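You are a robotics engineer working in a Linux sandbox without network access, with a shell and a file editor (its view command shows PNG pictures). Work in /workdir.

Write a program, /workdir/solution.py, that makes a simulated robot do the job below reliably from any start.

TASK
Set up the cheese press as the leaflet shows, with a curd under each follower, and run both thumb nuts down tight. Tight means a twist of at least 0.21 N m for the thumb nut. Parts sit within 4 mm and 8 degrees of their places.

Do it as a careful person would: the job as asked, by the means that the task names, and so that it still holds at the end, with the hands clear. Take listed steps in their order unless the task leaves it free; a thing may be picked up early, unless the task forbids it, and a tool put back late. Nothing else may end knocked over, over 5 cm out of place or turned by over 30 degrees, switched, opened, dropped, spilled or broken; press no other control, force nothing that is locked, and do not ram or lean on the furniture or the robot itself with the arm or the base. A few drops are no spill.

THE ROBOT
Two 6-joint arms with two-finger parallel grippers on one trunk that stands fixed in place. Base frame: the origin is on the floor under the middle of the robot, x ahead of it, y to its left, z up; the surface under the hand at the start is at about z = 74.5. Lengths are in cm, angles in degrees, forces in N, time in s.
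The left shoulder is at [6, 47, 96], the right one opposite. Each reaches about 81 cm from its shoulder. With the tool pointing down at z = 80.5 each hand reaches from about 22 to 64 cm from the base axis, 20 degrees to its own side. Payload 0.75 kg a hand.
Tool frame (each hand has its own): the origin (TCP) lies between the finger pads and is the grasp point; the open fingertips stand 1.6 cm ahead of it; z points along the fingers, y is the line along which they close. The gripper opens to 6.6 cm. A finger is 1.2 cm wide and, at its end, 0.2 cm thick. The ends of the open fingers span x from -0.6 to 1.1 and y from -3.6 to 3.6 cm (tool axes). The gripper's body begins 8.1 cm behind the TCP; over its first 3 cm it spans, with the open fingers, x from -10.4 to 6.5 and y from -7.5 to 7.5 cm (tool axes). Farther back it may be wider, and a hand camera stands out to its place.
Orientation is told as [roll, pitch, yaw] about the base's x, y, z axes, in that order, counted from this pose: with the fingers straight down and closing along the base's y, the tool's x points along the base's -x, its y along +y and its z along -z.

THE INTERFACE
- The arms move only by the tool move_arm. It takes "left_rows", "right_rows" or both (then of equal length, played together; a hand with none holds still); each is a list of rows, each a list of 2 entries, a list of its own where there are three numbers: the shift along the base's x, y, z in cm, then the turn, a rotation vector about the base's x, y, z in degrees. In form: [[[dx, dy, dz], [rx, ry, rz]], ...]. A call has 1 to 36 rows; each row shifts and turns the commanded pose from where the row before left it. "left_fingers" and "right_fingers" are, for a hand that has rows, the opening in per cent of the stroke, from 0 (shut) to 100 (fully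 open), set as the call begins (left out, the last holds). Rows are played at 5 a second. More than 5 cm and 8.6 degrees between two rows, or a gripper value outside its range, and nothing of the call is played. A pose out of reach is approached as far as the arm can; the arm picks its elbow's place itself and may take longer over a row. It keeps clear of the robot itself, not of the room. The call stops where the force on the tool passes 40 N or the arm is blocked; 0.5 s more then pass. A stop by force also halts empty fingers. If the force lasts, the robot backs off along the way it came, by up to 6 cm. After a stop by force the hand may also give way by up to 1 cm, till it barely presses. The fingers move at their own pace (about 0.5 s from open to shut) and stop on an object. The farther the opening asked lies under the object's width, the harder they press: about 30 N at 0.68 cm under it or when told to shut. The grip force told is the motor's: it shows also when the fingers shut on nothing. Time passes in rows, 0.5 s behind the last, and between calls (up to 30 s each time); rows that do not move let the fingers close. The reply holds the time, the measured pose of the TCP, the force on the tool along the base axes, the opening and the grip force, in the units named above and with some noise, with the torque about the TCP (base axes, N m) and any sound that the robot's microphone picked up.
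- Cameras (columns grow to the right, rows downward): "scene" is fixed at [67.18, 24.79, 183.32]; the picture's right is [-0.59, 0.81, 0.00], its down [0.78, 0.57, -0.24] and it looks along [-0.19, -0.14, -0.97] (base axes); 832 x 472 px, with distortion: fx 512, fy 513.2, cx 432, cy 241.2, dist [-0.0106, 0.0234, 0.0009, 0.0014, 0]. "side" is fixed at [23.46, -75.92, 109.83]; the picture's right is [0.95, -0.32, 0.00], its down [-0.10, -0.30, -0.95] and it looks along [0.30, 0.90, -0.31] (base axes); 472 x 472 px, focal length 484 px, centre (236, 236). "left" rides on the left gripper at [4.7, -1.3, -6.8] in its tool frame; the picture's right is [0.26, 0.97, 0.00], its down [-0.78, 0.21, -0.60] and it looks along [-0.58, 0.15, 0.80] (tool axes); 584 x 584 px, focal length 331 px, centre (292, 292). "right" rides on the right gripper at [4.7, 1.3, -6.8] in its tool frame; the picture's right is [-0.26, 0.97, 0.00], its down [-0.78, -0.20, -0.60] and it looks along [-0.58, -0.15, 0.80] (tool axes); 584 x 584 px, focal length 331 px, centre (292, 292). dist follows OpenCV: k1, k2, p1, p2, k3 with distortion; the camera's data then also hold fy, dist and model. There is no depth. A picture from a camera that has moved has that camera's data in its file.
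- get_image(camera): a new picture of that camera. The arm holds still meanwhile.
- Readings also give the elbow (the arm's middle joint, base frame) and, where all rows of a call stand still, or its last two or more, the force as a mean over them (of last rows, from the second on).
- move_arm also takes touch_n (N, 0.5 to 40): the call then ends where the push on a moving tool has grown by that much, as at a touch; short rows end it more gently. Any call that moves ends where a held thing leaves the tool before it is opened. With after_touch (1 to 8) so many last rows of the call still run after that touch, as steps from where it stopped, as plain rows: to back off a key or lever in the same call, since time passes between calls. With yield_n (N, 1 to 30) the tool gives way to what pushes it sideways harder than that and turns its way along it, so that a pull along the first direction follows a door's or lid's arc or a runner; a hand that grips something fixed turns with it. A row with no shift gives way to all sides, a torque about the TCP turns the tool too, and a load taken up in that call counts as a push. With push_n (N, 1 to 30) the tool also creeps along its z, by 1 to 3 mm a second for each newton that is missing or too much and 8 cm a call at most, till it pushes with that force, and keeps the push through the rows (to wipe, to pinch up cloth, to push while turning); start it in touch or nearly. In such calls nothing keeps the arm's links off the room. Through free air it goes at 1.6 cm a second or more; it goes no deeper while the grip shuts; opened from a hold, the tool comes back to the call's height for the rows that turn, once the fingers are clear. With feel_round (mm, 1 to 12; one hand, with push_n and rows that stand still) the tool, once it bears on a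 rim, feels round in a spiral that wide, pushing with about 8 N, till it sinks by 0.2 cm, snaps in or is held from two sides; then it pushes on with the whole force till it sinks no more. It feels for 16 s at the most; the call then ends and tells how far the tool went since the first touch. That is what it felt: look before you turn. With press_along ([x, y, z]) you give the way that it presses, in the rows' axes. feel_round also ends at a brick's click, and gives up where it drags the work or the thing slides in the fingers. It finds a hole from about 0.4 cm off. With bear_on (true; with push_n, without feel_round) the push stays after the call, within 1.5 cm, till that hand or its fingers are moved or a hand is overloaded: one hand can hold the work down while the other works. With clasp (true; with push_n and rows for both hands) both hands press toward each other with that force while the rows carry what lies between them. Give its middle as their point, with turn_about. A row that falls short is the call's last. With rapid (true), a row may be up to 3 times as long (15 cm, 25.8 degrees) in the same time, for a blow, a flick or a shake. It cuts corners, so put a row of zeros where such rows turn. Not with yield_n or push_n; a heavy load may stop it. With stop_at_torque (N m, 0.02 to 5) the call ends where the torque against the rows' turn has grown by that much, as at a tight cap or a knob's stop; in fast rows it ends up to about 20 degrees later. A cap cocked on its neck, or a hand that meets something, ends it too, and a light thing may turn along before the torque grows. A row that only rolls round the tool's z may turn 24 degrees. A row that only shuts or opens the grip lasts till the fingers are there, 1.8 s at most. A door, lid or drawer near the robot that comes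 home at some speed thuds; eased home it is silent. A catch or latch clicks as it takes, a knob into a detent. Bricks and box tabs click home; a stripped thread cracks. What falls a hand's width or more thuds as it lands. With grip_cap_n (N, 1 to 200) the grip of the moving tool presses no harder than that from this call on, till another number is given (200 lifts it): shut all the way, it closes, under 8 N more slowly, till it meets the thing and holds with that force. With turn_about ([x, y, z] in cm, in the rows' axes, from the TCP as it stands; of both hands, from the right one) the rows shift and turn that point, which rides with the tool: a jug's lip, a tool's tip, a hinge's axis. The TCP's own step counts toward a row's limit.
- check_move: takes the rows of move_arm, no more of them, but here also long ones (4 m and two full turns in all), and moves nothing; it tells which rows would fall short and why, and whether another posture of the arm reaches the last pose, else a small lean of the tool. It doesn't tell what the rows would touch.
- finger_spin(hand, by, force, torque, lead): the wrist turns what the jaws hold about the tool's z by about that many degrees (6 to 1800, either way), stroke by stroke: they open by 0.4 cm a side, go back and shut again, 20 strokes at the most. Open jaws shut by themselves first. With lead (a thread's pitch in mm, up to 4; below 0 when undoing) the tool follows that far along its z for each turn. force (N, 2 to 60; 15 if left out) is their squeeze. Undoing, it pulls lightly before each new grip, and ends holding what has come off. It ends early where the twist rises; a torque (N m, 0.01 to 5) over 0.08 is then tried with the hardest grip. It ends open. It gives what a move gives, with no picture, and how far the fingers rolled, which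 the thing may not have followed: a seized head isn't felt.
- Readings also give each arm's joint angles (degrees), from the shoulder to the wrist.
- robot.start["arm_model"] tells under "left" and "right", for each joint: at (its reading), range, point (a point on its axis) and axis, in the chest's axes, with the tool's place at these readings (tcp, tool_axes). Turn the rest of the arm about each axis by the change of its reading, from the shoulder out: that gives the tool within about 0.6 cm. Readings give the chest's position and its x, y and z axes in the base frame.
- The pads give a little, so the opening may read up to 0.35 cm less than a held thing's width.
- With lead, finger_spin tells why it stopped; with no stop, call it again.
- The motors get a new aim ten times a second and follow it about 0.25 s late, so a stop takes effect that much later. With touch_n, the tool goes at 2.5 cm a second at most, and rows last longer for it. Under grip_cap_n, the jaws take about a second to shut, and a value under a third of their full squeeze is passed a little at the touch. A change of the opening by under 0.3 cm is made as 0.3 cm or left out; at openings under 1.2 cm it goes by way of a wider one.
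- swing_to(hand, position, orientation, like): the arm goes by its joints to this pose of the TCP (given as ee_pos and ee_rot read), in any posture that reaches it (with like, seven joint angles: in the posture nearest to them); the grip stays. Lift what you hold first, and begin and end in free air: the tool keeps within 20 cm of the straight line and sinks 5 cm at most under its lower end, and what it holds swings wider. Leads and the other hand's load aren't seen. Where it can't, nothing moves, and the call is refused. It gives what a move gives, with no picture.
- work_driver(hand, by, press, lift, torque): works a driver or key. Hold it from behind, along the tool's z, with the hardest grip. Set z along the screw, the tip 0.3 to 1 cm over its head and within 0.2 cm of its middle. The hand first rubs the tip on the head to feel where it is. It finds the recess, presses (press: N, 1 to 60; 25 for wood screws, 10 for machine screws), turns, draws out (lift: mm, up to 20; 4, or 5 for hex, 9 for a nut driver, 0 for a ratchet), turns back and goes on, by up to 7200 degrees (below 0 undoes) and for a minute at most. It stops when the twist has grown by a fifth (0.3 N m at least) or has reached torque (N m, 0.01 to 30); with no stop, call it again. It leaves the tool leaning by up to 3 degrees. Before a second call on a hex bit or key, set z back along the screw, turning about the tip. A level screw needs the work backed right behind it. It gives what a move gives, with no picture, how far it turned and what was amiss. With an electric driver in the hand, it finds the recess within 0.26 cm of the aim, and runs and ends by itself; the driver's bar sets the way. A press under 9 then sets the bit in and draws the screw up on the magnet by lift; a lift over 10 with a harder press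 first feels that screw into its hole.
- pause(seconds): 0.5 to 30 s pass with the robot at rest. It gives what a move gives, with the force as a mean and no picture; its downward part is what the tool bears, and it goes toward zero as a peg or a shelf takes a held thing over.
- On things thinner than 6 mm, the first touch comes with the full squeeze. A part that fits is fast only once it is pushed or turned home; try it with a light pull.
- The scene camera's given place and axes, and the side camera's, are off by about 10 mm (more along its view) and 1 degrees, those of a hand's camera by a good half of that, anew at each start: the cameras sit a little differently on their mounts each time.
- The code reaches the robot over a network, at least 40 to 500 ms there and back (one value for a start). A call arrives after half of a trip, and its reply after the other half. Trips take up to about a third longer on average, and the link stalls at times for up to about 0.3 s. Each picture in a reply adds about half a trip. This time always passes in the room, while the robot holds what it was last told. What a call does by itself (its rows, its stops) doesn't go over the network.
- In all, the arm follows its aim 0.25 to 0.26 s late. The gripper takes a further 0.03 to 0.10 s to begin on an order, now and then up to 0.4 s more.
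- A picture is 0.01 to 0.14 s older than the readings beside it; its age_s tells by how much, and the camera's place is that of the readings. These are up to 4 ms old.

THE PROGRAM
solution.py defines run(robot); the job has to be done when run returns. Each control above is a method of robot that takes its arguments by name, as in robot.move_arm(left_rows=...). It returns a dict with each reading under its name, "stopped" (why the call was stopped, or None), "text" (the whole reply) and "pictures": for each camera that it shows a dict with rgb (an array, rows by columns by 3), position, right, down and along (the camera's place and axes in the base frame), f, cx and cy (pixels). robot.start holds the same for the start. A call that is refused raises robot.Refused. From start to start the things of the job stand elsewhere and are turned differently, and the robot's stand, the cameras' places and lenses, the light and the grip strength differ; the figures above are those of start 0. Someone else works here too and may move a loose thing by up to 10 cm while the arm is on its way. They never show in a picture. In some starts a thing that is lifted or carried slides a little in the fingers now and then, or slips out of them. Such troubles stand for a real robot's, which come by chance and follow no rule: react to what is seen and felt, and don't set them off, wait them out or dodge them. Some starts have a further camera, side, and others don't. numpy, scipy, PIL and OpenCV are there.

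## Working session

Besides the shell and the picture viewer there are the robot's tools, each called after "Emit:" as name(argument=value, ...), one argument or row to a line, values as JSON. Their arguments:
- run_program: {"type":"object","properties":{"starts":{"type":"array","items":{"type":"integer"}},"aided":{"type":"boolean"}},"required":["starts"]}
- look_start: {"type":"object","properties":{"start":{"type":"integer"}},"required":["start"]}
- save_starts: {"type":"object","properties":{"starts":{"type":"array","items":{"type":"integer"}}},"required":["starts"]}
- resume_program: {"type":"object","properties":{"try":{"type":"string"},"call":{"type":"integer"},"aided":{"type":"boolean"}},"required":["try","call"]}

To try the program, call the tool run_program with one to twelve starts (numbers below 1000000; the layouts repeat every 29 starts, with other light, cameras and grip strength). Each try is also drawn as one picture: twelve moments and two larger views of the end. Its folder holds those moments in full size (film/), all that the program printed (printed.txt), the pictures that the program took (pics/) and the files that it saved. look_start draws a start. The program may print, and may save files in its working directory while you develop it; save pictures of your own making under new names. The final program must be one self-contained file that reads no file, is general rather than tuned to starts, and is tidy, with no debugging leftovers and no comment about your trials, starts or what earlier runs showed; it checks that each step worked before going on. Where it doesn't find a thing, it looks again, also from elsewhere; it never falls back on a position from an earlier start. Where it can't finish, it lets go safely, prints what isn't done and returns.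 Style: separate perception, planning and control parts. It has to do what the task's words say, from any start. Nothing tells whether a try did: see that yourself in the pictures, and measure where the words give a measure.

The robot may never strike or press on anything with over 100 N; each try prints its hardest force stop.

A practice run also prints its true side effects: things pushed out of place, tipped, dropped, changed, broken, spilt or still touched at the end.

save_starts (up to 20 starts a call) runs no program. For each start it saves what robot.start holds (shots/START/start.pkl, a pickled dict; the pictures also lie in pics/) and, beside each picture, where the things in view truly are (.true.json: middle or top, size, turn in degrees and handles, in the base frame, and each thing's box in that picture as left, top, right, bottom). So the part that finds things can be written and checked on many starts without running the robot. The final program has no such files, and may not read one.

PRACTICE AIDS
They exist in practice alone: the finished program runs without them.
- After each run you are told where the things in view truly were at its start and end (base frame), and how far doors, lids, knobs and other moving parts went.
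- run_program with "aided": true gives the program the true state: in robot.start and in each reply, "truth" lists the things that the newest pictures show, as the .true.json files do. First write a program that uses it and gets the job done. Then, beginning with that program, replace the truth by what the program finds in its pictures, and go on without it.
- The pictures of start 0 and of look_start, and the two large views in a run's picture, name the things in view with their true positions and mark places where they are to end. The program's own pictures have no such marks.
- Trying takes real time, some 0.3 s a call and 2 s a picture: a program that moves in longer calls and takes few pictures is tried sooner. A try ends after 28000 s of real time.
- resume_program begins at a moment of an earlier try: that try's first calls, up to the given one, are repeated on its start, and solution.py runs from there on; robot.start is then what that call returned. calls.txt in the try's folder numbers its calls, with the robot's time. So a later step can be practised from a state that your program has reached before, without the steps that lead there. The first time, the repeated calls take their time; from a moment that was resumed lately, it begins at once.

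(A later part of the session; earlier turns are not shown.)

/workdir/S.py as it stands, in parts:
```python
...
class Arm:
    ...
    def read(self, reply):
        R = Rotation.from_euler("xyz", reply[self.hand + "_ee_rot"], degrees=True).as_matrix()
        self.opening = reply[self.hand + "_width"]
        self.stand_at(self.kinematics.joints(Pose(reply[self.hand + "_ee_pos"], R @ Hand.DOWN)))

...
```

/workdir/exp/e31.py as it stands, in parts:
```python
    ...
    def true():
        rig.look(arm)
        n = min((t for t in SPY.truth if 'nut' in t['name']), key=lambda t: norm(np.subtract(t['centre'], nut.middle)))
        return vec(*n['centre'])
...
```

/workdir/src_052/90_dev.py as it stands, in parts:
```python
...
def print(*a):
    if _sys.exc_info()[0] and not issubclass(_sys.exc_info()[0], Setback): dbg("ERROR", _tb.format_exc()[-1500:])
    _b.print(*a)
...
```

```bash
cd /workdir; cat src/10_shapes.py | sed -n '1,400p' | grep -n -i -E -A3 "CURD|MOLD|FOLLOWER|PAN =" | cut -c1-200
```

```text
154:PAN_FLOOR, MOLD_FLOOR = 0.34, 0.46
155-ROD = [(0, DECK), (0.68, DECK), (0.68, DECK + 0.7), (0.38, DECK + 0.7), (0.38, COLLAR_LOW), (1.0, COLLAR_LOW),
156-       (1.0, COLLAR_TOP), (0.38, COLLAR_TOP), (0.38, ROD_TOP - 0.1), (0.29, ROD_TOP), (0, ROD_TOP)]
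157-PEG = [(0, DECK), (0.375, DECK), (0.375, DECK + 0.62), (0.15, DECK + 0.92), (0, DECK + 0.92)]
--
212:PAN = Kind("whey pan", 1, Shape([Solid(TRAY, (7.14, 3.86))] + [Solid(RING, at=(end * RING_X, 0)) for end in ENDS], 0.7),
213-           OBLONG, 0.3, (0.07, 0.09, 4.95), (0.07, 0.1, 0.4))
214:MOLD = Kind("mold", 2, Shape([Solid([(0, 0), (2.8, 0), (3.1, 0.32), (3.1, 6), (2.79, 6), (2.8, MOLD_FLOOR), (0, MOLD_FLOOR)])], 0.45),
215-            ROUND, 3.0, (0.14, 0.21, 4.6), (0.08, 0.11, 0.45), (0, 14, 90))
216:CURD = Kind("curd", 2, Shape([Solid([(0, 0), (2.34, 0), (2.61, 0.52), (2.64, 2), (2.61, 3.48), (2.34, 4), (0, 4)])], 0.3),
217-            ROUND, 2.0, (0.04, 0.17, 5.4), (0.07, 0.15, 0.25), (0, 18, 90), reversible=True)
218:SQUEEZED_CURD = Kind("curd", 2, Squashed(CURD.shape, (1, 0.88, 1)), ROUND, reversible=True)
219:FOLLOWER = Kind("follower", 2, Shape([Solid([(0, 0), (2.6, 0), (2.75, 0.15), (2.75, 0.88), (2.66, 1.0), (1.3, 1.0), (1.3, 4.33),
220-                                             (1.15, 4.5), (0, 4.5)])], 0.35),
221-                ROUND, 0.8, (0.38, 0.62, 4.6), (0.14, 0.2, 0.45), (0, 17, 112))
222-BAR = Kind("bar", 1, Shape([block(23.4, 3.38, 0, 1.6)], 0.6, marks=[bore(0.48, (end * ROD_X, 0)) for end in ENDS]),
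--
229:PARTS = (PAN, MOLD, CURD, FOLLOWER, BAR, SPRING, NUT)
230-KINDS = (BASE, BOARD, LEAFLET, *PARTS)
231-
232-
```

```bash
cd /workdir; cat src/70_job.py
```

```text
# ======================================================================================
# THE JOB
# ======================================================================================

class Job:
    """Works through the leaflet, and takes stock anew after each setback."""

    SETBACKS, STEPS = 12, 45

    def __init__(self, robot):
        self.rig, self.worker = Rig(robot), None
        self.troubles = Setback, robot.Refused, ValueError, RuntimeError
        self.laps, self.steps, self.tries, self.turned = 0, 0, 0, []

    def survey(self):
        """Pictures of the whole table."""
        arms, views = self.rig.arms, []
        for poses in zip(*[survey_poses(arm.kinematics, self.laps) for arm in arms]):
            self.rig.play({arm: arm.through([arm.told, arm.eye.told_joints(pose)], 3.6) for arm, pose in zip(arms, poses)})
            views += [self.rig.look(arm) for arm in arms]
        self.laps += 1
        return views

    def get_bearings(self):
        """Calibrates the arms and finds the table and all that is on it."""
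        self.rig.anchor(*self.rig.arms)
        views = []
        for _ in range(3):
            views += self.survey()
            if calibrate(views) > 60:
                relief, things = Relief(views), []
                for kind in KINDS:
                    things += search(kind, kind.count, views, relief, things)
                scene = Scene(table_outline(views), things)
                if not scene.lacks():
                    things += fittings(scene.of(BOARD), scene.of(BAR)[0])
                    self.worker = Worker(self.rig, scene, Press(scene.of(BASE)[0]))
                    return
        raise Setback("the parts are not all to be seen")

    def take_stock(self):
        """Checks what is known against new pictures, and looks for what is no longer where it was."""
        scene, press, views = self.worker.scene, self.worker.press, []
        self.worker.free_hands()
        for need in (SURE, SEEN, GLIMPSED):
            views += self.survey()
            relief = Relief(views)
            if find_press_again(scene, press, views, relief):
                review(scene, press, views, relief, need)
                if not scene.lacks():
                    return
        raise Setback(f"a {(scene.lacks() or [BASE])[0].name} is not to be seen")

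    def fill(self, seat):
        """Carries a part into a seat or nearer to it. With each try it ventures farther from the plan that seems best."""
        worker, scene, eyes = self.worker, self.worker.scene, self.rig.eyes
        loose = [thing for thing in scene.without(*worker.press.parts()).things if thing.kind in PARTS]
        in_the_way = list(filter(seat.is_blocked_by, loose))
        if any(thing.kind is not seat.kind for thing in in_the_way):
            return worker.put_aside(max(in_the_way, key=lambda thing: thing.middle[2]))
        loose = in_the_way or [thing for thing in loose if thing.kind is seat.kind]
        choices, dice = [find_takes(scene, eyes, thing) for thing in loose], np.random.default_rng(self.steps)
        for take in itertools.chain(*choices):
            take.cost += max(self.tries - 1, 0) * dice.random()
        carry = plan_carry(scene, eyes, choices, seat)
        worker.clear_way_for(carry.take.eye)
        take = worker.pick(carry.take)
        carry = plan_direct(scene, [take], carry.seat)
        if carry.take is None:
            carry = plan_carry(scene, eyes, [[take]], seat)
        worker.put(carry)
        if seat.holds(take.thing.pose):
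            seat.part, self.tries = take.thing, 0

    def next_step(self):
        """Does what is due. The first nut is tried once more when the second is tight."""
        worker, press = self.worker, self.worker.press
        self.steps, self.tries = self.steps + 1, self.tries + 1
        try:
            if press.parts() == [press.base] and base_awkwardness(self.rig.eyes, [press.base.pose])[0] > 25:
                take, pull = plan_pull(worker.scene, self.rig.eyes, press.base)
                worker.pull_base(take, pull) if take else worker.move_base()
            elif press.vacant():
                self.turned = []
                self.fill(press.vacant()[0])
            else:
                self.turned.append(worker.tighten(press.seats[-2 + len(self.turned) % 2]))
                self.tries = 0
        except Surprise:
            if self.tries % 4 == 0:
                raise
            for arm in self.rig.arms:
                worker.withdraw(arm)

    def left_to_do(self):
        if not self.worker:
            return ["the parts are not found, so nothing is set up"]
        missing = [f"a {seat.kind.name} is not in its place" for seat in self.worker.press.vacant()]
        return missing + ["the thumb nuts are not both known to be tight"] * (len(self.turned) < 3)

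    def do(self):
        for setbacks in range(self.SETBACKS):
            try:
                if not self.worker:
                    self.get_bearings()
                elif setbacks:
                    self.take_stock()
                while self.left_to_do() and self.steps < self.STEPS:
                    self.next_step()
                break
            except self.troubles as setback:
                print(f"Setback: {setback}")
        self.stand_clear()
        if self.left_to_do():
            print("Not done: " + "; ".join(self.left_to_do()))
        else:
            print("The press is set up; the nuts bore {:.2f} and {:.2f} N m.".format(*self.turned[1:]))

    def stand_clear(self):
        for anywhere in (False, False, True, True) if self.worker else ():
            try:
                return self.worker.free_hands(anywhere)
            except self.troubles as setback:
                print(f"Setback: {setback}")


def run(robot):
    Job(robot).do()
```

```bash
cd /workdir; cat src/60_skills.py
```

```text
class Worker:
    """Carries out plans with the rig, checks them by eye and keeps the scene up to date."""

    def __init__(self, rig, scene, press):
        self.rig, self.scene, self.press = rig, scene, press
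        self.base_heights = {}

    def arm_of(self, eye):
        return self.rig.arms[self.rig.eyes.index(eye)]

    def surroundings(self, arm, *but):
        """All that may be in an arm's way or in its camera's: the things and the other hand."""
        hands = [Thing(GRIPPER, other.tool) for other in self.rig.arms if other is not arm]
        return Scene(self.scene.table, self.scene.without(*but).things + hands)

    def travel(self, arm, goal, **options):
        load = arm.hold.local(arm.load.shape.skin[::len(arm.load.shape.skin) // 150 + 1]) if arm.load else ()
        route = plan_route(self.surroundings(arm, arm.load), arm.eye, arm.told, arm.eye.told_joints(goal), arm.opening, load)
        self.rig.play({arm: arm.through(route, 2.6 if arm.load else 3.6)}, **options)

    def park(self, arm):
        rest = rest_pose(arm.kinematics)
        if norm(arm.tool.p - rest.p) > 4:
            self.travel(arm, rest)

    def sight(self, arm, thing, views, guess, need, fixed=False):
        """The pose in which an arm's views show a thing."""
        kind = SQUEEZED_CURD if thing is arm.load and thing.kind is CURD else thing.kind
        pose = refit(kind, guess, views, self.surroundings(arm, thing, arm.load).things, need, fixed)
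        if not pose:
            raise Setback(f"the {kind.name} is not {'in the fingers' if thing is arm.load else 'where it was'}")
        return pose

    def measure(self, arm, thing, views, doubt=0.6, need=SEEN, fixed=False):
        thing.pose = self.sight(arm, thing, views, Guess.resting(thing, doubt), need, fixed)

    def measure_base(self, arm, views, doubt=0.6, need=GLIMPSED):
        """Measures the base anew. Each arm has it at a slightly different height, and starts from its own."""
        press, base = self.press, self.press.base
        press.move_to(Pose([*base.pose.p[:2], self.base_heights.get(arm, base.pose.p[2])], base.pose.R))
        press.move_to(self.sight(arm, base, views, Guess.resting(base, doubt), need))
        self.base_heights[arm] = base.pose.p[2]

    def measure_load(self, arm, view):
        """Sees how the load lies in the fingers."""
        arm.load.pose = self.sight(arm, arm.load, [view], Guess.held(arm.load, arm.tool), FELT)
        arm.hold = arm.load.pose.inverse() @ arm.tool
        view.held = [Thing(arm.load.kind, arm.load.pose)]

    def measure_seat(self, arm, seat, views, doubt=0.6):
        if seat.host:
            self.measure_base(arm, views, doubt)
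        if seat.host and seat.host.host:
            self.measure(arm, seat.host.part, views, doubt, GLIMPSED, fixed=True)

    def measure_nut(self, arm, nut, views):
        """Measures a nut that has been turned: it sinks, may lag behind the fingers and may drag the press a little."""
        guess = Guess(nut.pose, (0.4, 0.45, 0.15), (1, 1, 12), NUT.shape.middle, arm.tool.R)
        seen = self.sight(arm, nut, views, guess, GLIMPSED, fixed=True)
        self.press.drag(nut.pose.p, seen.p)
        nut.pose = seen

    def reach(self, take):
        """Brings the open fingers round a thing, looking at it twice on the way."""
        arm, grip, planned = self.arm_of(take.eye), take.grip, take.tool
        self.rig.fingers([arm], Hand.OPEN)
        self.travel(arm, take.tool.backed(LOOK_BACK))
        views = [self.rig.look(arm)]
        if take.thing in self.press.parts():
            self.measure_base(arm, views)
        self.measure(arm, take.thing, views)
        if span(planned, take.tool) > 2 or norm(planned.p - take.tool.p) > 0.8:
            raise Surprise(f"the {take.thing.kind.name} has been moved")
        self.rig.move(arm, take.tool.backed(3.0))
        views.append(self.rig.look(arm))
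        self.measure(arm, take.thing, views, 0.3)
        self.sight(arm, take.thing, views[1:], Guess.resting(take.thing, 0.3), GLIMPSED, fixed=True)
        self.rig.fingers([arm], grip.opening)
        tips = np.array([(Hand.PAD_X, end * grip.width / 2, Hand.TIP) for end in ENDS])
        self.rig.move(arm, take.tool.backed(1.6), 1.0)
        self.rig.settle(arm, take.tool.backed(1.6), tips, 0.15)
        self.rig.move(arm, take.tool.shifted(-0.05 * Z), 0.6, free=False)
        for _ in range(3):
            if norm(arm.tool(tips) - take.tool(tips)).max() > 0.25:
                self.rig.play({arm: [arm.told + arm.nudge(take.tool, tips)]}, free=False)
        off = take.tool.local(arm.tool(tips)) - tips
        if norm(off[:, :2]).max() > 0.5 or not -0.5 < off[:, 2].mean() < 0.9:
            raise Surprise(f"the fingers do not get round the {take.thing.kind.name}")

    def clench(self, arms, kind):
        grip = GRIPS[kind]
        self.rig.fingers(arms, 0, grip.force)
        for _ in range(3):
            if not grip.give and all(self.grips(arm, kind) and arm.opening < grip.width + 0.1 for arm in arms):
                break
            self.rig.call("pause", seconds=0.5)
        if not all(self.grips(arm, kind) for arm in arms):
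            raise Setback(f"the fingers have missed the {kind.name}")

    @staticmethod
    def grips(arm, kind):
        """Whether the fingers stand as they do on a part of this kind."""
        return any(grip.fits(arm.opening) for grip in grips_for(kind))

    def pick(self, take):
        """Takes a thing up and returns the take as it has turned out. A bar that leans may roll onto its edge in the fingers."""
        arm, thing = self.arm_of(take.eye), take.thing
        self.reach(take)
        self.clench([arm], thing.kind)
        thing.pose = thing.pose @ take.turn
        if thing.kind is BAR and BAR_BY_FACES.fits(arm.opening):
            across = arm.tool.R[:, 1] * np.sign(arm.tool.R[:, 1] @ thing.pose.axis)
            thing.pose = thing.pose.turned(rotation_vector(swing(thing.pose.axis, across)), thing.middle)
        off_centre = arm.tool.local(thing.pose(take.hold(take.grip.pad)))[1]
        arm.load, arm.hold = thing, thing.pose.inverse() @ arm.tool.shifted(off_centre * arm.tool.R[:, 1])
        self.lift_clear(arm)
        self.measure_load(arm, self.rig.look(arm))
        return Take(0, arm.eye, thing, Pose(), arm.hold, take.risk)

    def lift(self, arm, height):
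        goal = arm.tool.shifted(height * Z)
        for _ in range(3):
            if goal.p[2] - arm.tool.p[2] > 0.6:
                self.rig.move(arm, goal, 0.8)

    def lift_clear(self, arm):
        """Lifts the load straight up, till it is out of whatever it stands on or in."""
        for _ in range(4):
            self.lift(arm, 2.2)
            if min(map(arm.load.gap, self.scene.without(arm.load).things)) > 0.4:
                break

    def put(self, carry):
        """Brings the load into its seat, lets it go and sees where it has come to rest."""
        arm, seat, thing = self.arm_of(carry.take.eye), carry.seat, carry.take.thing

        def tool(height):
            return (seat.pose @ carry.turn).shifted(Z * height) @ arm.hold

        self.travel(arm, tool(seat.entry + HOVER))
        if seat.host:
            self.thread(arm, seat, tool, seat.release(carry.turn, arm.hold))
        if seat.host and thing.kind is NUT:
            seat.run = min(Arm.ROLL_END - arm.told[5], 270)
            self.rig.roll(arm, seat.run, 0)
        else:
            self.lower(arm, tool, seat.release(carry.turn, arm.hold))
        if seat.host and thing.kind is PAN:
            self.jiggle(arm, seat.pose)
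        rest = seat.pose if carry.turn in BAR_TIPPED else seat.pose @ carry.turn
        if not seat.host:
            rest = rest.shifted((thing.middle - (seat.pose @ carry.turn)(thing.shape.middle)) * (1, 1, 0))
        thing.pose = Pose(rest.p, thing.pose.R if seat.host and thing.kind is NUT else rest.R)
        self.let_go([arm], carry.take.grip)
        self.rig.move(arm, arm.tool.backed(LOOK_BACK), 1.3)
        self.rig.fingers([arm], Hand.OPEN)
        views = [self.rig.look(arm)]
        self.measure_seat(arm, seat, views, 0.4)
        self.measure(arm, thing, views)

    def put_aside(self, thing):
        """Takes a thing out of the way, to a free spot."""
        takes = find_takes(self.scene, self.rig.eyes, thing)
        if not takes:
            raise Setback(f"a {thing.kind.name} lies in the way and cannot be taken")
        take = min(takes, key=lambda take: take.cost)
        self.clear_way_for(take.eye)
        self.put(plan_set_down(self.scene, self.pick(take)))

    def lower(self, arm, tool, height):
        """Brings the load down to a height above its seat; tool gives the tool's pose for such a height."""
        for _ in range(3):
            above = arm.tool.p[2] - tool(height).p[2]
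            if above > 0.35:
                self.rig.move(arm, tool(height - 0.1), 0.7, free=False)
            elif height > 0 and above < -0.25:
                self.rig.press(arm, above - 0.1)

    def jiggle(self, arm, place):
        """Works the load to and fro and toward the hand, so that no side of it stays up on the edge of its place."""
        along, across = place.R[:, 0], place.R[:, 1] * np.sign(place.local(arm.tool.p)[1])
        shifts = (0.2 * across, 0.2 * across + 0.35 * along, 0.2 * across - 0.35 * along, 0.45 * across, 0 * across)
        stations = [arm.eye.told_joints(arm.tool.shifted(shift - 0.15 * Z)) for shift in shifts]
        self.rig.play({arm: [q for q in stations for _ in range(3)]}, free=False)

    def thread(self, arm, seat, tool, release):
        """Gets the load started in the mouth of its seat; tool gives the tool's pose for a height above the seat."""
        def enters(beyond):
            self.rig.press(arm, arm.tool.p[2] - tool(seat.entry - depth).p[2] + beyond)
            return is_in()

        def is_in():
            return arm.tool.p[2] < tool(seat.entry - 0.7 * depth + 0.18).p[2]

        depth = min(seat.entry - release, 1.2)
        for aside in (0, 0, 0.12, -0.12):
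            self.aim(arm, seat, tool, aside)
            if enters(0.3):
                return
            if enters(0.8):
                self.measure_load(arm, self.rig.look(arm))
                if is_in() and norm((arm.load.middle - seat.pose.p)[:2]) < 0.7:
                    return
            self.lift(arm, tool(seat.entry + HOVER).p[2] - arm.tool.p[2])
        raise Setback(f"the {seat.kind.name} does not go into its place")

    def aim(self, arm, seat, tool, aside):
        """Brings the load from its hover to just above the mouth of its seat, aside along the line of sight.

        The bar hides the rods from the camera, so it is first held beside them.
        """
        views, stations = [], [(HOVER, 0, 0.6), (0.9, 0, 0.3)]
        beside = -4.5 * np.sign(arm.eye.mount.p[1]) * unit(arm.tool.R[:, 1] * (1, 1, 0))
        if seat.kind is BAR and np.isfinite(strain(arm.eye, arm.tool.shifted(beside))):
            stations.insert(0, (HOVER, beside, 0.6))
        for height, shift, doubt in stations:
            goal = tool(seat.entry + height).shifted(shift)
            if span(arm.tool, goal) > 1:
                self.rig.move(arm, goal, 1.0)
            views.append(self.rig.look(arm))
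            self.measure_load(arm, views[-1])
            self.measure_seat(arm, seat, views, doubt)
        ends = ENDS if seat.kind.period == OBLONG else (0,)
        mouth = arm.hold.local([X * end * 0.82 * seat.kind.shape.radius for end in ends])
        goal = tool(seat.entry).shifted(aside * unit((arm.tool.p - views[-1].camera.p) * (1, 1, 0)))
        above = arm.eye.tool(arm.eye.told_joints(goal) - 0.45 * Arm.SHOULDER)
        self.rig.move(arm, above, 1.0)
        self.rig.settle(arm, above, mouth, 0.05)

    def let_go(self, arms, grip):
        for arm in arms:
            arm.load = None
        self.rig.fingers(arms, max(grip.width, *(arm.opening for arm in arms)) + RELEASE)

    def tighten(self, seat):
        """Runs a nut down onto its spring, stroke by stroke, and returns the twist that it then bears."""
        nut = seat.part
        nut.pose = level_pose(nut.pose.p, nut.pose.yaw)
        take = plan_turning(self.rig.eyes, nut)
        arm = self.clear_way_for(take.eye)
        self.reach(take)
        resists = seat.run > NUT_RUN - 250
        for _ in range(24):
            twist = self.twist_home(arm, nut) if resists else 0
            if twist > TIGHT:
                break
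            resists = self.stroke(arm, seat)
            self.follow_nut(arm, nut, take.hold)
        self.rig.move(arm, arm.tool.backed(LOOK_BACK), 1.3)
        self.rig.fingers([arm], Hand.OPEN)
        views = [self.rig.look(arm)]
        self.measure_base(arm, views, 1.0)
        self.measure_nut(arm, nut, views)
        if twist <= TIGHT or nut.pose.p[2] > seat.pose.p[2] - NUT_TRAVEL + 0.4:
            raise Setback("the thumb nut does not run down")
        return twist

    def stroke(self, arm, seat):
        """Turns a nut with a grip that can slip, slowly near the end of its run, and tells whether it has resisted."""
        nut, opening = seat.part, GRIPS[NUT].opening
        most, pace = (270, 23.5) if seat.run < NUT_RUN - 550 else (135, 4)
        self.rig.roll(arm, -45 * max(0, np.ceil((arm.told[5] + most - Arm.ROLL_END) / 45)), opening)
        start = arm.told[5]
        self.rig.roll(arm, most, 0, 12, pace, stop_at_torque=0.1)
        stopped = self.rig.reply["stopped"]
        if not stopped and not self.grips(arm, NUT):
            raise Setback("the fingers have missed the thumb nut")
        self.rig.fingers([arm], opening)
        nut.pose, seat.run = screwed(nut.pose, arm.told[5] - start), seat.run + arm.told[5] - start
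        if stopped:
            self.rig.anchor(arm)
        return bool(stopped)

    def follow_nut(self, arm, nut, hold):
        """Keeps the open fingers round a nut that is being turned."""
        self.measure_nut(arm, nut, [self.rig.look(arm)])
        goal = Pose(nut.pose.p + hold.p, swing(arm.tool.axis, -Z) @ arm.tool.R)
        for _ in range(2):
            if norm(goal.p - arm.tool.p) > 0.2:
                self.rig.play({arm: [arm.told + arm.nudge(goal, np.zeros((1, 3)))]}, free=False)

    def twist_home(self, arm, nut):
        """Turns a nut on in small steps with the hardest grip. Returns the greatest twist beyond the wrist's friction."""
        opening = GRIPS[NUT].opening
        self.rig.roll(arm, -45 * (arm.told[5] > Arm.ROLL_END - 70) - 3, opening)
        friction, twist, greatest, start = max(self.rig.roll(arm, 3, opening), 0.04), 0, 0, arm.told[5]
        while greatest < 1.5 * TIGHT and arm.kinematics.joints(arm.command)[5] < start + 40:
            twist = self.rig.roll(arm, np.clip(8 * (1.7 * TIGHT - twist), 0.7, 2), 0) - friction
            greatest = max(greatest, twist)
        self.rig.fingers([arm], opening)
        nut.pose = screwed(nut.pose, arm.told[5] - start)
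        return greatest if greatest > 1.25 * TIGHT else 0

    def clear_way_for(self, eye):
        """Parks the other arm and returns the one with this eye."""
        for arm in self.rig.arms:
            if arm.eye is not eye:
                self.park(arm)
        return self.arm_of(eye)

    def withdraw(self, arm):
        """Opens a hand that stands among the things, and backs it out or raises it."""
        def hemmed_in():
            return self.surroundings(arm).clearance(arm.tool(Hand.points(arm.opening)[0])).min() < 2.5

        if hemmed_in():
            self.rig.fingers([arm], arm.opening + RELEASE)
        for _ in range(4):
            goals = [goal for goal in (arm.tool.backed(3), arm.tool.shifted(3 * Z)) if np.isfinite(strain(arm.eye, goal))]
            if goals and hemmed_in():
                self.rig.move(arm, goals[0], 1.0, free=False)

    def let_down(self, arm):
        """Lowers a load where it is, onto whatever is under it, and lets it go."""
        points = np.vstack([arm.load.pose(arm.load.shape.skin), arm.tool(Hand.points(arm.opening)[0])])
        around = self.surroundings(arm, arm.load)
        fall = next(fall for fall in itertools.count(0, 0.3) if around.clearance(points - fall * Z).min() < 0.3)
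        try:
            self.rig.move(arm, arm.tool.shifted(-fall * Z), 1.0, free=False)
        finally:
            self.let_go([arm], grip_at(arm.load.kind, arm.hold))

    def free_hands(self, anywhere=False):
        """Gets the hands out of the work, and sets down what they still hold: at a free spot, or anywhere."""
        for arm in self.rig.arms:
            if arm.load and anywhere:
                self.let_down(arm)
            elif arm.load and self.grips(arm, arm.load.kind):
                self.lift_clear(arm)
                self.put(plan_set_down(self.scene, Take(0, arm.eye, arm.load, Pose(), arm.hold, 0)))
            self.scene.things, arm.load = self.scene.without(arm.load).things, None
            self.withdraw(arm)
        for arm in self.rig.arms:
            self.park(arm)
        self.rig.fingers(self.rig.arms, Hand.OPEN)

    def pull_base(self, take, pull):
        """Slides the base over the table by one collar."""
        arm, base = self.clear_way_for(take.eye), self.press.base
        self.reach(take)
        self.clench([arm], BASE)
        start, rod = arm.tool, base.pose(take.turn(ROD_X * X))
        try:
            self.rig.move(arm, start.shifted(pull), 0.7, free=False)
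        finally:
            self.press.drag(rod, rod + arm.tool.p - start.p)
            self.let_go([arm], GRIPS[BASE])
        self.leave_base([arm])
        self.park(arm)

    def move_base(self):
        """Lifts the base by its collars with both hands to where both can work on it."""
        base, arms = self.press.base, self.rig.arms
        goal, lift, holds = plan_base_move(self.scene, self.rig.eyes, base)
        for arm, hold in zip(arms, holds):
            self.reach(Take(0, arm.eye, base, Pose(), hold, 0))
        self.clench(arms, BASE)
        start = level_pose(base.pose.p, base.pose.yaw)
        holds = [start.inverse() @ arm.tool for arm in arms]

        def follow(poses, free=True):
            self.rig.play({arm: [arm.eye.told_joints(pose @ hold) for pose in poses] for arm, hold in zip(arms, holds)}, free)

        try:
            for rows in (6, 2):
                follow([start.shifted(Z * lift * (1 - (rows - 2) / 4 * (1 - share))) for share in eased(rows)])
            follow(base_way(start, goal, lift, int(span(start, goal) / 1.4) + 8)[1:])
        finally:
            now = (arms[0].tool @ holds[0].inverse()).toward(arms[1].tool @ holds[1].inverse(), 0.5)
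            base.pose = level_pose([*now.p[:2], start.p[2]], now.yaw)
            follow([base.pose.shifted(Z * (lift - (lift + 0.5) * share)) for share in eased(2 * lift)
                    if lift - (lift + 0.5) * share < now.p[2] - start.p[2]] or [base.pose], free=False)
            self.let_go(arms, GRIPS[BASE])
        self.leave_base(arms)

    def leave_base(self, arms):
        """Backs hands away from the base, and sees where it now stands."""
        self.rig.play({arm: arm.line(arm.tool.backed(LOOK_BACK), 1.3) for arm in arms})
        self.rig.fingers(arms, Hand.OPEN)
        for arm in arms:
            self.measure_base(arm, [self.rig.look(arm)], 1.0, SEEN)
```

```bash
cd /workdir; cat src/90_dev.py; ls runs | sed 's/_start.*//' | uniq -c | tail -22; ls runs/047_start*/ | head -20; python - <<'E'
import json,glob
f=glob.glob('shots/0/**/*.true.json',recursive=True)[0]
print(open(f).read()[:900])
E
```

```text
# ---------------- practice harness (not part of the final program) ----------------
import pickle as _pickle, time as _time, traceback as _tb, os as _os, glob as _glob, copy as _copy
np.set_printoptions(precision=2, suppress=True, linewidth=200)
_LOGF = open("dev.txt", "w")
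def dbg(*a): _LOGF.write(" ".join(map(str, a)) + "\n"); _LOGF.flush()
class _Spy:
    def __init__(s, robot): s._r = robot; s.start = robot.start; s.Refused = robot.Refused; s.log = []; s.truth = robot.start.get("truth"); s.time = robot.start.get("time", 0); s.pics = 0; s.offset = 0
    def _strip(s, o):
        d = dict(o); d["pictures"] = {c: {k: v for k, v in p.items() if k != "rgb"} for c, p in o.get("pictures", {}).items()}
        return d
    def __getattr__(s, name):
        f = getattr(s._r, name)
        def call(**k):
            try: o = f(**k)
            except s.Refused as e: dbg("REFUSED", name, e); raise
            s.log.append((name, k, s._strip(o)))
            if o.get("truth"): s.truth = o["truth"]
            s.time = o.get("time", s.time)
            extra = {a: b for a, b in o.items() if not a.startswith(("left_", "right_", "chest", "left joints", "right joints")) and a not in ("text", "time", "pictures", "truth", "stopped", "taken", "stops so far") and not a.startswith("stopped")}
            if o.get("stopped") or extra: dbg("  !call", len(s.log), name, "t", s.time, "stopped:", (o.get("stopped") or "")[:90], extra or "")
            return o
        return call
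def _registry():
    reg = {k: v for k, v in globals().items() if isinstance(v, (Kind, type)) and not k.startswith("_")}
    reg.update({k + ".shape": v.shape for k, v in reg.items() if isinstance(v, Kind)}); reg["SPY"] = SPY; reg["REFUSED"] = SPY.Refused
    return reg
def _dump(obj, name):
    ids = {id(v): k for k, v in _registry().items() if getattr(v, "__module__", "") != "builtins" and (not isinstance(v, type) or v.__module__ == Pose.__module__) or k == "REFUSED"}
    class P(_pickle.Pickler):
        def persistent_id(s, o): return ids.get(id(o))
    with open(name, "wb") as f: P(f).dump(obj)
def _load(name):
    reg = _registry()
    class U(_pickle.Unpickler):
        def persistent_load(s, k): return reg[k]
    return U(open(name, "rb")).load()
def _wrap(owner, name, after=None, before=None):
    f = owner[name] if isinstance(owner, dict) else getattr(owner, name)
    def g(*a, **k):
        memo = before(*a, **k) if before else None
        r = f(*a, **k)
        if after: after(r, memo, *a, **k)
        return r
    owner.__setitem__(name, g) if isinstance(owner, dict) else setattr(owner, name, g)
def _tag(): return "[%d %.0fs]" % (len(SPY.log), SPY.time)
_FITS = []
def _light(v): w = _copy.copy(v); w.rgb = None; vars(w).pop("shades", None); return w
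_CAND = []
def _refit_after(r, memo, kind, guess, views, others, need, fixed=False):
    pose = r or guess.pose; m = kind.shape.middle
    sup = max([s for p, s in _CAND if p is r] or [s for p, s in _CAND]); k = [p is r for p, s in _CAND].index(True) if r else -1
    dbg("    fit#%d %-9s n%d sup %.2f k%d/%d moved %s turned %s tilt %.1f at %s%s" % (len(_FITS), kind.name, len(views), sup, k, len(_CAND), pose(m) - guess.pose(m), rotation_vector(pose.R @ guess.pose.R.T).round(1), pose.tilt, pose(m), "" if r else " FAILED"))
    _FITS.append((kind, guess.pose, pose, [_light(v) for v in views], [_copy.copy(o) for o in others], guess, (need, fixed)))
def _look_after(view, memo, rig, arm): SPY.pics += 1; view.index = len(SPY.log)
def _settle_after(r, memo, rig, arm, goal, points, tolerance):
    dbg("    settle %s: %d calls, miss %.2f -> %.2f off %s rot %s" % (arm.hand, len(SPY.log) - memo[0], memo[1], norm(arm.miss(arm.told, goal, points)[:-3]), (arm.tool(points) - goal(points)).mean(0), rotation_vector(arm.tool.R @ goal.R.T).round(1)))
_PLAYS = []
def _play_after(r, memo, rig, paths, free=True, **o):
    for arm, path in paths.items():
        _PLAYS.append((arm.hand, free, bool(arm.load), memo[arm.hand][0], path, memo[arm.hand][1], arm.told, len(SPY.log)))
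        t = arm.eye.tool(path[-1])
        if not free or norm(arm.tool.p - t.p) > 0.45: dbg("    play %s %s rows %d free %s at %s off %s F %s" % (_tag(), arm.hand, len(path), free, arm.tool.p, arm.tool.p - t.p, rig.reply.get(arm.hand + "_contact_force")))
def _step_before(job, *a):
    job.calls = SPY.offset + len(SPY.log)
    _dump(job, "ck_%d.pkl" % job.calls); dbg("checkpoint", job.calls, "time", SPY.time, "cpu %.0f" % _time.process_time())
def _bearings_after(r, memo, job):
    for t in job.worker.scene.things: dbg("  %-14s %s yaw %.0f tilt %.0f sup %.2f" % (t.kind.name, t.middle, t.pose.yaw, t.pose.tilt, getattr(t, "support", 0)))
    dbg("  table", job.worker.scene.table.min_bound, job.worker.scene.table.max_bound)
    for e in job.rig.eyes: dbg("  errors", e.errors)
def _hold(t): return "%s lean %.0f roll %.0f p %s" % (t.thing.kind.name, 180 - t.hold.tilt, np.degrees(np.arcsin(t.hold.R[2, 1])), t.hold.p)
_G = globals()
_wrap(_G, "candidates", lambda r, *a: _CAND.__setitem__(slice(None), r))
_wrap(_G, "refit", _refit_after)
_wrap(_G, "calibrate", lambda r, m, views: (dbg("calibrate", r), _dump([_light(v) for v in views], "survey_%d.pkl" % len(SPY.log))))
_wrap(Rig, "look", _look_after)
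_wrap(Rig, "play", _play_after, lambda rig, paths, *a, **k: {arm.hand: (arm.told, arm.commands(p)[1]) for arm, p in paths.items()})
_wrap(Rig, "settle", _settle_after, lambda rig, arm, goal, points, tolerance: (len(SPY.log), norm(arm.miss(arm.told, goal, points)[:-3])))
_wrap(Worker, "reach", before=lambda w, t: dbg(_tag(), "REACH", w.arm_of(t.eye).hand, _hold(t), "cost %.1f tool tilt %.0f" % (t.cost, 180 - t.tool.tilt)))
_wrap(Worker, "clench", lambda r, m, w, arms, kind: dbg("    width", [(a.opening, w.rig.reply[a.hand + "_finger_force"]) for a in arms]))
_wrap(Worker, "put", lambda r, m, w, c: dbg("    PUT off", c.seat.pose.local(c.take.thing.pose.p), "tilt %.1f" % c.take.thing.pose.tilt), lambda w, c: dbg(_tag(), "PUT", _hold(c.take), "to", c.seat.pose.p, "" if c.seat.host else "RELAY", "cost %.1f" % c.cost))
_wrap(Job, "next_step", before=_step_before)
_wrap(Job, "get_bearings", _bearings_after); _wrap(Job, "take_stock", _bearings_after, _step_before)
_wrap(Rig, "roll", lambda r, m, rig, arm, by, opening, *a, **k: dbg("    roll %.1f open %.1f -> j6 %.1f twist %.2f w %.2f F %s" % (by, opening, arm.told[5], r, arm.opening, rig.reply[arm.hand + "_contact_force"])))
_wrap(Worker, "tighten", lambda r, m, w, s: dbg("    TIGHT %.2f off" % r, s.pose.local(s.part.pose.p)), lambda w, s: dbg(_tag(), "TIGHTEN"))
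_wrap(_G, "identify", lambda r, m, kind, pose, *a: dbg("    identify", kind.name, pose.p, "->", r and "%s %.2f" % (r.middle, r.support)))
def _setback_init(s, text): Exception.__init__(s, text); dbg(_tag(), "SETBACK", text); _save()
Setback.__init__ = _setback_init
def _save(): _pickle.dump((SPY._strip(SPY.start), SPY.log), open("log.pkl", "wb")); _dump(_FITS, "fits.pkl"); _dump(_PLAYS, "plays.pkl")
def _resumed(robot):
    for line in open("/workdir/resume.txt").read().split():
        for ck in _glob.glob("/workdir/runs/%s/ck_*.pkl" % line):
            job = _load(ck)
            if -0.06 < robot.start["time"] - job.rig.reply["time"] < 2.5 and all(norm(np.subtract(job.rig.reply[h + "_ee_pos"], robot.start[h + "_ee_pos"])) < 0.4 for h in HANDS):
                dbg("resumed", ck); SPY.offset = job.calls
                for k, v in dict(steps=0, tries=0, turned=[], laps=1).items(): vars(job).setdefault(k, v)
                job.troubles = Setback, robot.Refused, ValueError, RuntimeError; return job
    raise RuntimeError("no checkpoint for time %s" % robot.start.get("time"))
import sys as _sys, builtins as _b
def print(*a):
    if _sys.exc_info()[0] and not issubclass(_sys.exc_info()[0], Setback): dbg("ERROR", _tb.format_exc()[-1500:])
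    _b.print(*a)
View.held = []
_main = _G.get("experiment", lambda job: job.do())
def run(robot):
    global SPY
    SPY = _Spy(robot); t0 = _time.time()
    try: _main(_resumed(robot) if robot.start.get("time", 1) > 0 else Job(SPY))
    except Exception: dbg("\n".join(l for l in _tb.format_exc().splitlines() if "File" in l and " in g" not in l or not l.startswith(" "))); print(_tb.format_exc().splitlines()[-1])
    finally:
        dbg("real s", round(_time.time() - t0), "cpu", round(_time.process_time()), "sim", SPY.time, "pics", SPY.pics)
        _save()
Job.SETBACKS = 5
      1 029
      1 030
     12 031
      1 032
     12 033
     12 035
     12 036
      1 037
      1 038
      1 039
      1 040
     12 041
      1 042
      1 043
      1 044
      1 045
      1 046
     12 047
     12 048
      2 050
      1 051
     12 052
runs/047_start116/:
calls.txt
ck_100.pkl
ck_121.pkl
ck_144.pkl
ck_171.pkl
ck_196.pkl
ck_221.pkl
ck_245.pkl
ck_282.pkl
ck_307.pkl
ck_329.pkl
ck_357.pkl
ck_379.pkl
ck_402.pkl
ck_41.pkl
ck_465.pkl
ck_535.pkl
ck_67.pkl
dev.txt
{"time_s": 0.0, "things": [{"name": "cheese press base", "centre": [44.9, 11.2, 83.3], "size": [23.5, 13.0, 17.6], "yaw": 101.0, "tilt": 0, "foot_top_z": [74.5, 92.1], "box": [147, 167, 257, 291]}, {"name": "whey pan", "centre": [66.7, 45.7, 76.3], "size": [15.6, 9.0, 1.6], "yaw": 103.0, "tilt": 0, "foot_top_z": [75.5, 77.1], "box": [217, 194, 274, 214]}, {"name": "cheese mold", "centre": [47.8, 52.1, 78.5], "size": [6.2, 6.2, 6.0], "yaw": -107.0, "tilt": 0, "foot_top_z": [75.5, 81.5], "box": [159, 183, 183, 210]}, {"name": "cheese curd", "centre": [54.2, -10.2, 77.5], "size": [5.3, 5.3, 4.0], "yaw": -85.0, "tilt": 0, "foot_top_z": [75.5, 79.5], "box": [270, 270, 304, 305]}, {"name": "follower", "centre": [36.8, -17.6, 77.3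], "size": [5.5, 5.5, 4.5], "yaw": 173.0, "tilt": 15, "foot_top_z": [74.3, 80.3], "box": [176, 307, 215, 351]}, {"name": "cheese mold", "centre": [60.1, 28.6, 78.5], "
```

```bash
cd /workdir; sed -n 150,232p solution.py >/dev/null; sed -n '/^PAN_FLOOR/,/^KINDS/p' src/10_shapes.py | cut -c1-170 | head -30; grep -n -E "^TRAY|^RING" -A2 src/10_shapes.py; sed -n '/^class Seat/,/^def /p' src/40_planning.py; sed -n '/^GRIPS/,/^$/p' src/40_planning.py
```

```text
PAN_FLOOR, MOLD_FLOOR = 0.34, 0.46
ROD = [(0, DECK), (0.68, DECK), (0.68, DECK + 0.7), (0.38, DECK + 0.7), (0.38, COLLAR_LOW), (1.0, COLLAR_LOW),
       (1.0, COLLAR_TOP), (0.38, COLLAR_TOP), (0.38, ROD_TOP - 0.1), (0.29, ROD_TOP), (0, ROD_TOP)]
PEG = [(0, DECK), (0.375, DECK), (0.375, DECK + 0.62), (0.15, DECK + 0.92), (0, DECK + 0.92)]
PEG_PLACES = [(a * x, b * y) for x, y in ((8.29, 2.8), (5.5, 4.99)) for a in ENDS for b in ENDS]
RING = [(3.47, PAN_FLOOR), (3.47, 1.2), (3.34, 1.2), (3.16, 1.0), (3.16, PAN_FLOOR)]
TRAY = [(0, 0), (0.4, 0), (0.56, 0.2), (0.56, 1.63), (0.4, 1.63), (0.4, PAN_FLOOR), (0, PAN_FLOOR)]
ROUND, OBLONG = 0, 180


class Kind:
    """What is known of a part before it is seen.

    period is the turn about its axis that leaves it as it was (0: any). tone and its spread are
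    the colour that it shows at the height core. leans are the tilts in which it may come to rest,
    the usual one first; a flat one always stands flat on the table.
    """

    def __init__(self, name, count, shape, period, core=0.0, tone=0, spread=99, leans=(0,), reversible=False, flat=False):
        self.name, self.count, self.shape, self.period, self.reversible = name, count, shape, period, reversible
        self.core, self.tone, self.spread, self.leans, self.flat = Z * core, tone, spread, leans, flat

    def attitudes(self):
        """The ways in which it may be turned at rest, as closely spaced as a search needs them."""
        if self.period >= OBLONG:
            return [rotation(Z * yaw) @ rotation(X * self.leans[0]) for yaw in np.arange(0, self.period, 45 / min(self.shape.radius, 14))]
        return [rotation(Z * yaw) @ rotation(X * lean) for lean in self.leans
                for yaw in range(0, 360 if lean % 180 else 1, 45 if lean > 30 else 60)]

    def resting_poses(self):
159:RING = [(3.47, PAN_FLOOR), (3.47, 1.2), (3.34, 1.2), (3.16, 1.0), (3.16, PAN_FLOOR)]
160:TRAY = [(0, 0), (0.4, 0), (0.56, 0.2), (0.56, 1.63), (0.4, 1.63), (0.4, PAN_FLOOR), (0, PAN_FLOOR)]
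161-ROUND, OBLONG = 0, 180
162-
class Seat:
    """Where a part belongs: at an offset from the part in another seat, its host, or from the origin.

    The part meets the first edge entry above that place. The tool may lean by lean at most.
    run is the angle by which a nut has been turned down there.
    """

    def __init__(self, kind, host, offset, entry, lean=90):
        self.kind, self.host, self.offset, self.entry, self.lean = kind, host, offset, entry, lean
        self.part, self.run = None, 0.0

    @property
    def pose(self):
        """The part's level pose there, right under the mouth through which it goes in."""
        place = self.offset if self.host is None else self.host.part.pose @ self.offset
        return level_pose(place(Z * self.entry) - Z * self.entry, place.yaw)

    def holds(self, pose):
        """Whether a part at a pose sits here. A nut may be anywhere on its thread; a curd need not be round."""
        pose, slack = self.kind.nearest(pose, self.pose), {CURD: 3, NUT: 1.6}.get(self.kind, 1)
        off = self.pose.local(pose(self.kind.shape.middle)) - self.kind.shape.middle
        turn = abs(wrap(pose.yaw - self.pose.yaw)) if self.kind.period == OBLONG else 0
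        height = max(off[2], -off[2] - NUT_TRAVEL * (self.kind is NUT))
        return norm(off[:2]) < 0.8 and max(height / 0.45, pose.tilt / (3.5 if self.kind is PAN else 6), turn / 6) < slack

    def is_blocked_by(self, thing):
        """Whether a thing lies in this place or in the way into it."""
        return any(thing.gap(Thing(self.kind, self.pose.shifted(Z * up))) < -0.1 for up in np.arange(0, self.entry + 0.5, 0.5))

    def turns(self, take):
        """The poses, from this place, in which a part may be let go. A bar held by its faces is tipped, so that it falls flat."""
        if take.grip is BAR_BY_FACES:
            return [] if self.host else BAR_TIPPED
        return self.kind.symmetries(flips=False) if 180 - take.hold.tilt <= self.lean else []

    def release(self, turn, hold):
        """How high above its place the part is let go, so that the fingers stay off a bare top or a mold's rim."""
        lowest = (turn @ hold)(Hand.points(grip_at(self.kind, hold).width + RELEASE)[0])[:, 2].min()
        if self.host is None:
            return max(0, 0.2 - lowest)
        return max(0, self.entry + 0.65 - lowest) if self.kind is CURD else 0


class Press:
    """The base, and the seats of the other parts in the leaflet's order."""

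    def __init__(self, base):
        def pair(kind, x, z, entry, **options):
            return [Seat(kind, stand, Pose((end * x, 0, z)), entry, **options) for end in ENDS]

        stand = Seat(BASE, None, base.pose, 0)
        stand.part = self.base = base
        curd_top = MOLD_FLOOR + CURD.shape.height
        knob_top = DECK + PAN_FLOOR + curd_top + FOLLOWER.shape.height
        bar_top = knob_top + BAR.shape.height
        molds = pair(MOLD, RING_X, DECK + PAN_FLOOR, 0.9)
        self.seats = [Seat(PAN, stand, Pose(Z * DECK), 0.92),
                      *molds,
                      *[Seat(CURD, mold, Pose(Z * MOLD_FLOOR), MOLD.shape.height - MOLD_FLOOR) for mold in molds],
                      *[Seat(FOLLOWER, mold, Pose(Z * curd_top), MOLD.shape.height - curd_top) for mold in molds],
                      Seat(BAR, stand, Pose(Z * knob_top), ROD_TOP - knob_top),
                      *pair(SPRING, ROD_X, bar_top, ROD_TOP - bar_top),
                      *pair(NUT, ROD_X, ROD_TOP - 0.45, 0.45, lean=6)]

    def parts(self):
        return [self.base] + [seat.part for seat in self.seats if seat.part]

    def vacant(self):
        return [seat for seat in self.seats if not seat.part]

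    def shows(self, seat):
        """Whether a seat holds a part with no other over it."""
        later = [other for other in self.seats[self.seats.index(seat) + 1:] if other.part]
        return seat.part and all(norm((other.pose.p - seat.pose.p)[:2]) > max(other.kind.shape.radius, seat.kind.shape.radius) for other in later)

    def move_to(self, pose):
        """Gives the base a new pose; what is seated goes along."""
        for part in self.parts()[1:]:
            part.pose = pose @ self.base.pose.inverse() @ part.pose
        self.base.pose = pose

    def drag(self, rod, to):
        """Moves the press as a push does that takes a point of one rod to another place: it pivots about the other rod."""
        pivot = 2 * self.base.pose.p - rod
        turn = wrap(azimuth(to - pivot) - azimuth(rod - pivot))
        self.move_to(self.base.pose.turned(Z * turn, rod).shifted((to - rod) * (1, 1, 0)))


class Take:
    """A way for the arm with this eye to take a thing: hold is the tool's pose in the frame thing.pose @ turn."""

    def __init__(self, cost, eye, thing, turn, hold, risk):
        self.cost, self.eye, self.thing, self.turn, self.hold, self.risk = cost, eye, thing, turn, hold, risk

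    @property
    def tool(self):
        return self.thing.pose @ self.turn @ self.hold

    @property
    def grip(self):
        return grip_at(self.thing.kind, self.hold)


def find_takes(scene, eyes, thing, spread=8):
GRIPS = {
    BASE: Grip((ROD_X, 0, 10.8), 0.9, 2.0, 1.8, 30, 75, headings=range(0, 360, 15)),
    PAN: Grip((0, 4.36, 0.95), 0.45, 0.2, 1.7, 30, 60, 30, 10, headings=(0, 180)),
    MOLD: Grip((0, 2.95, 5.1), 0.8, 0.3, 1.8, 20, 45, headings=(0, 180)),
    CURD: Grip((0, 0, 3.1), 0.6, 5.3, 1.3, 3, 60, step=10, give=0.6),
    FOLLOWER: Grip((0, 0, 3.2), 1.2, 2.6, 1.6, 30, 60),
    BAR: Grip((0, 0, 0.8), 0.55, 3.38, 1.2, 30, 50, 45, 10, slides=(0, -2, 2, -4, 4, -6, 6, -7.5, 7.5, -9, 9)),
    SPRING: Grip((0, 0, 1.7), 0.6, 1.9, 1.3, 20, 60),
    NUT: Grip((0, 0, 1.1), 0.7, 3.0, 1.4, 30, 60, headings=(7.5, 22.5, 37.5), across=0),
}
BAR_BY_FACES = Grip((0, 0.5, 0.8), 0.8, 1.6, 2.2, 30, 30, 30, 10, (0, 180), slides=(0, -3, 3, -6, 6, -8, 8), side=-90)
BAR_TIPPED = [a @ Pose().turned(X * 45, -1.69 * Y) @ b for a, b in itertools.product(BAR.symmetries(flips=False), repeat=2)]
LOOK_BACK, HOVER, RELEASE = 7.0, 3.0, 0.8
NUT_TRAVEL, PITCH, TIGHT = 0.76, 0.125, 0.21
NUT_RUN = 360 * NUT_TRAVEL / PITCH
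```

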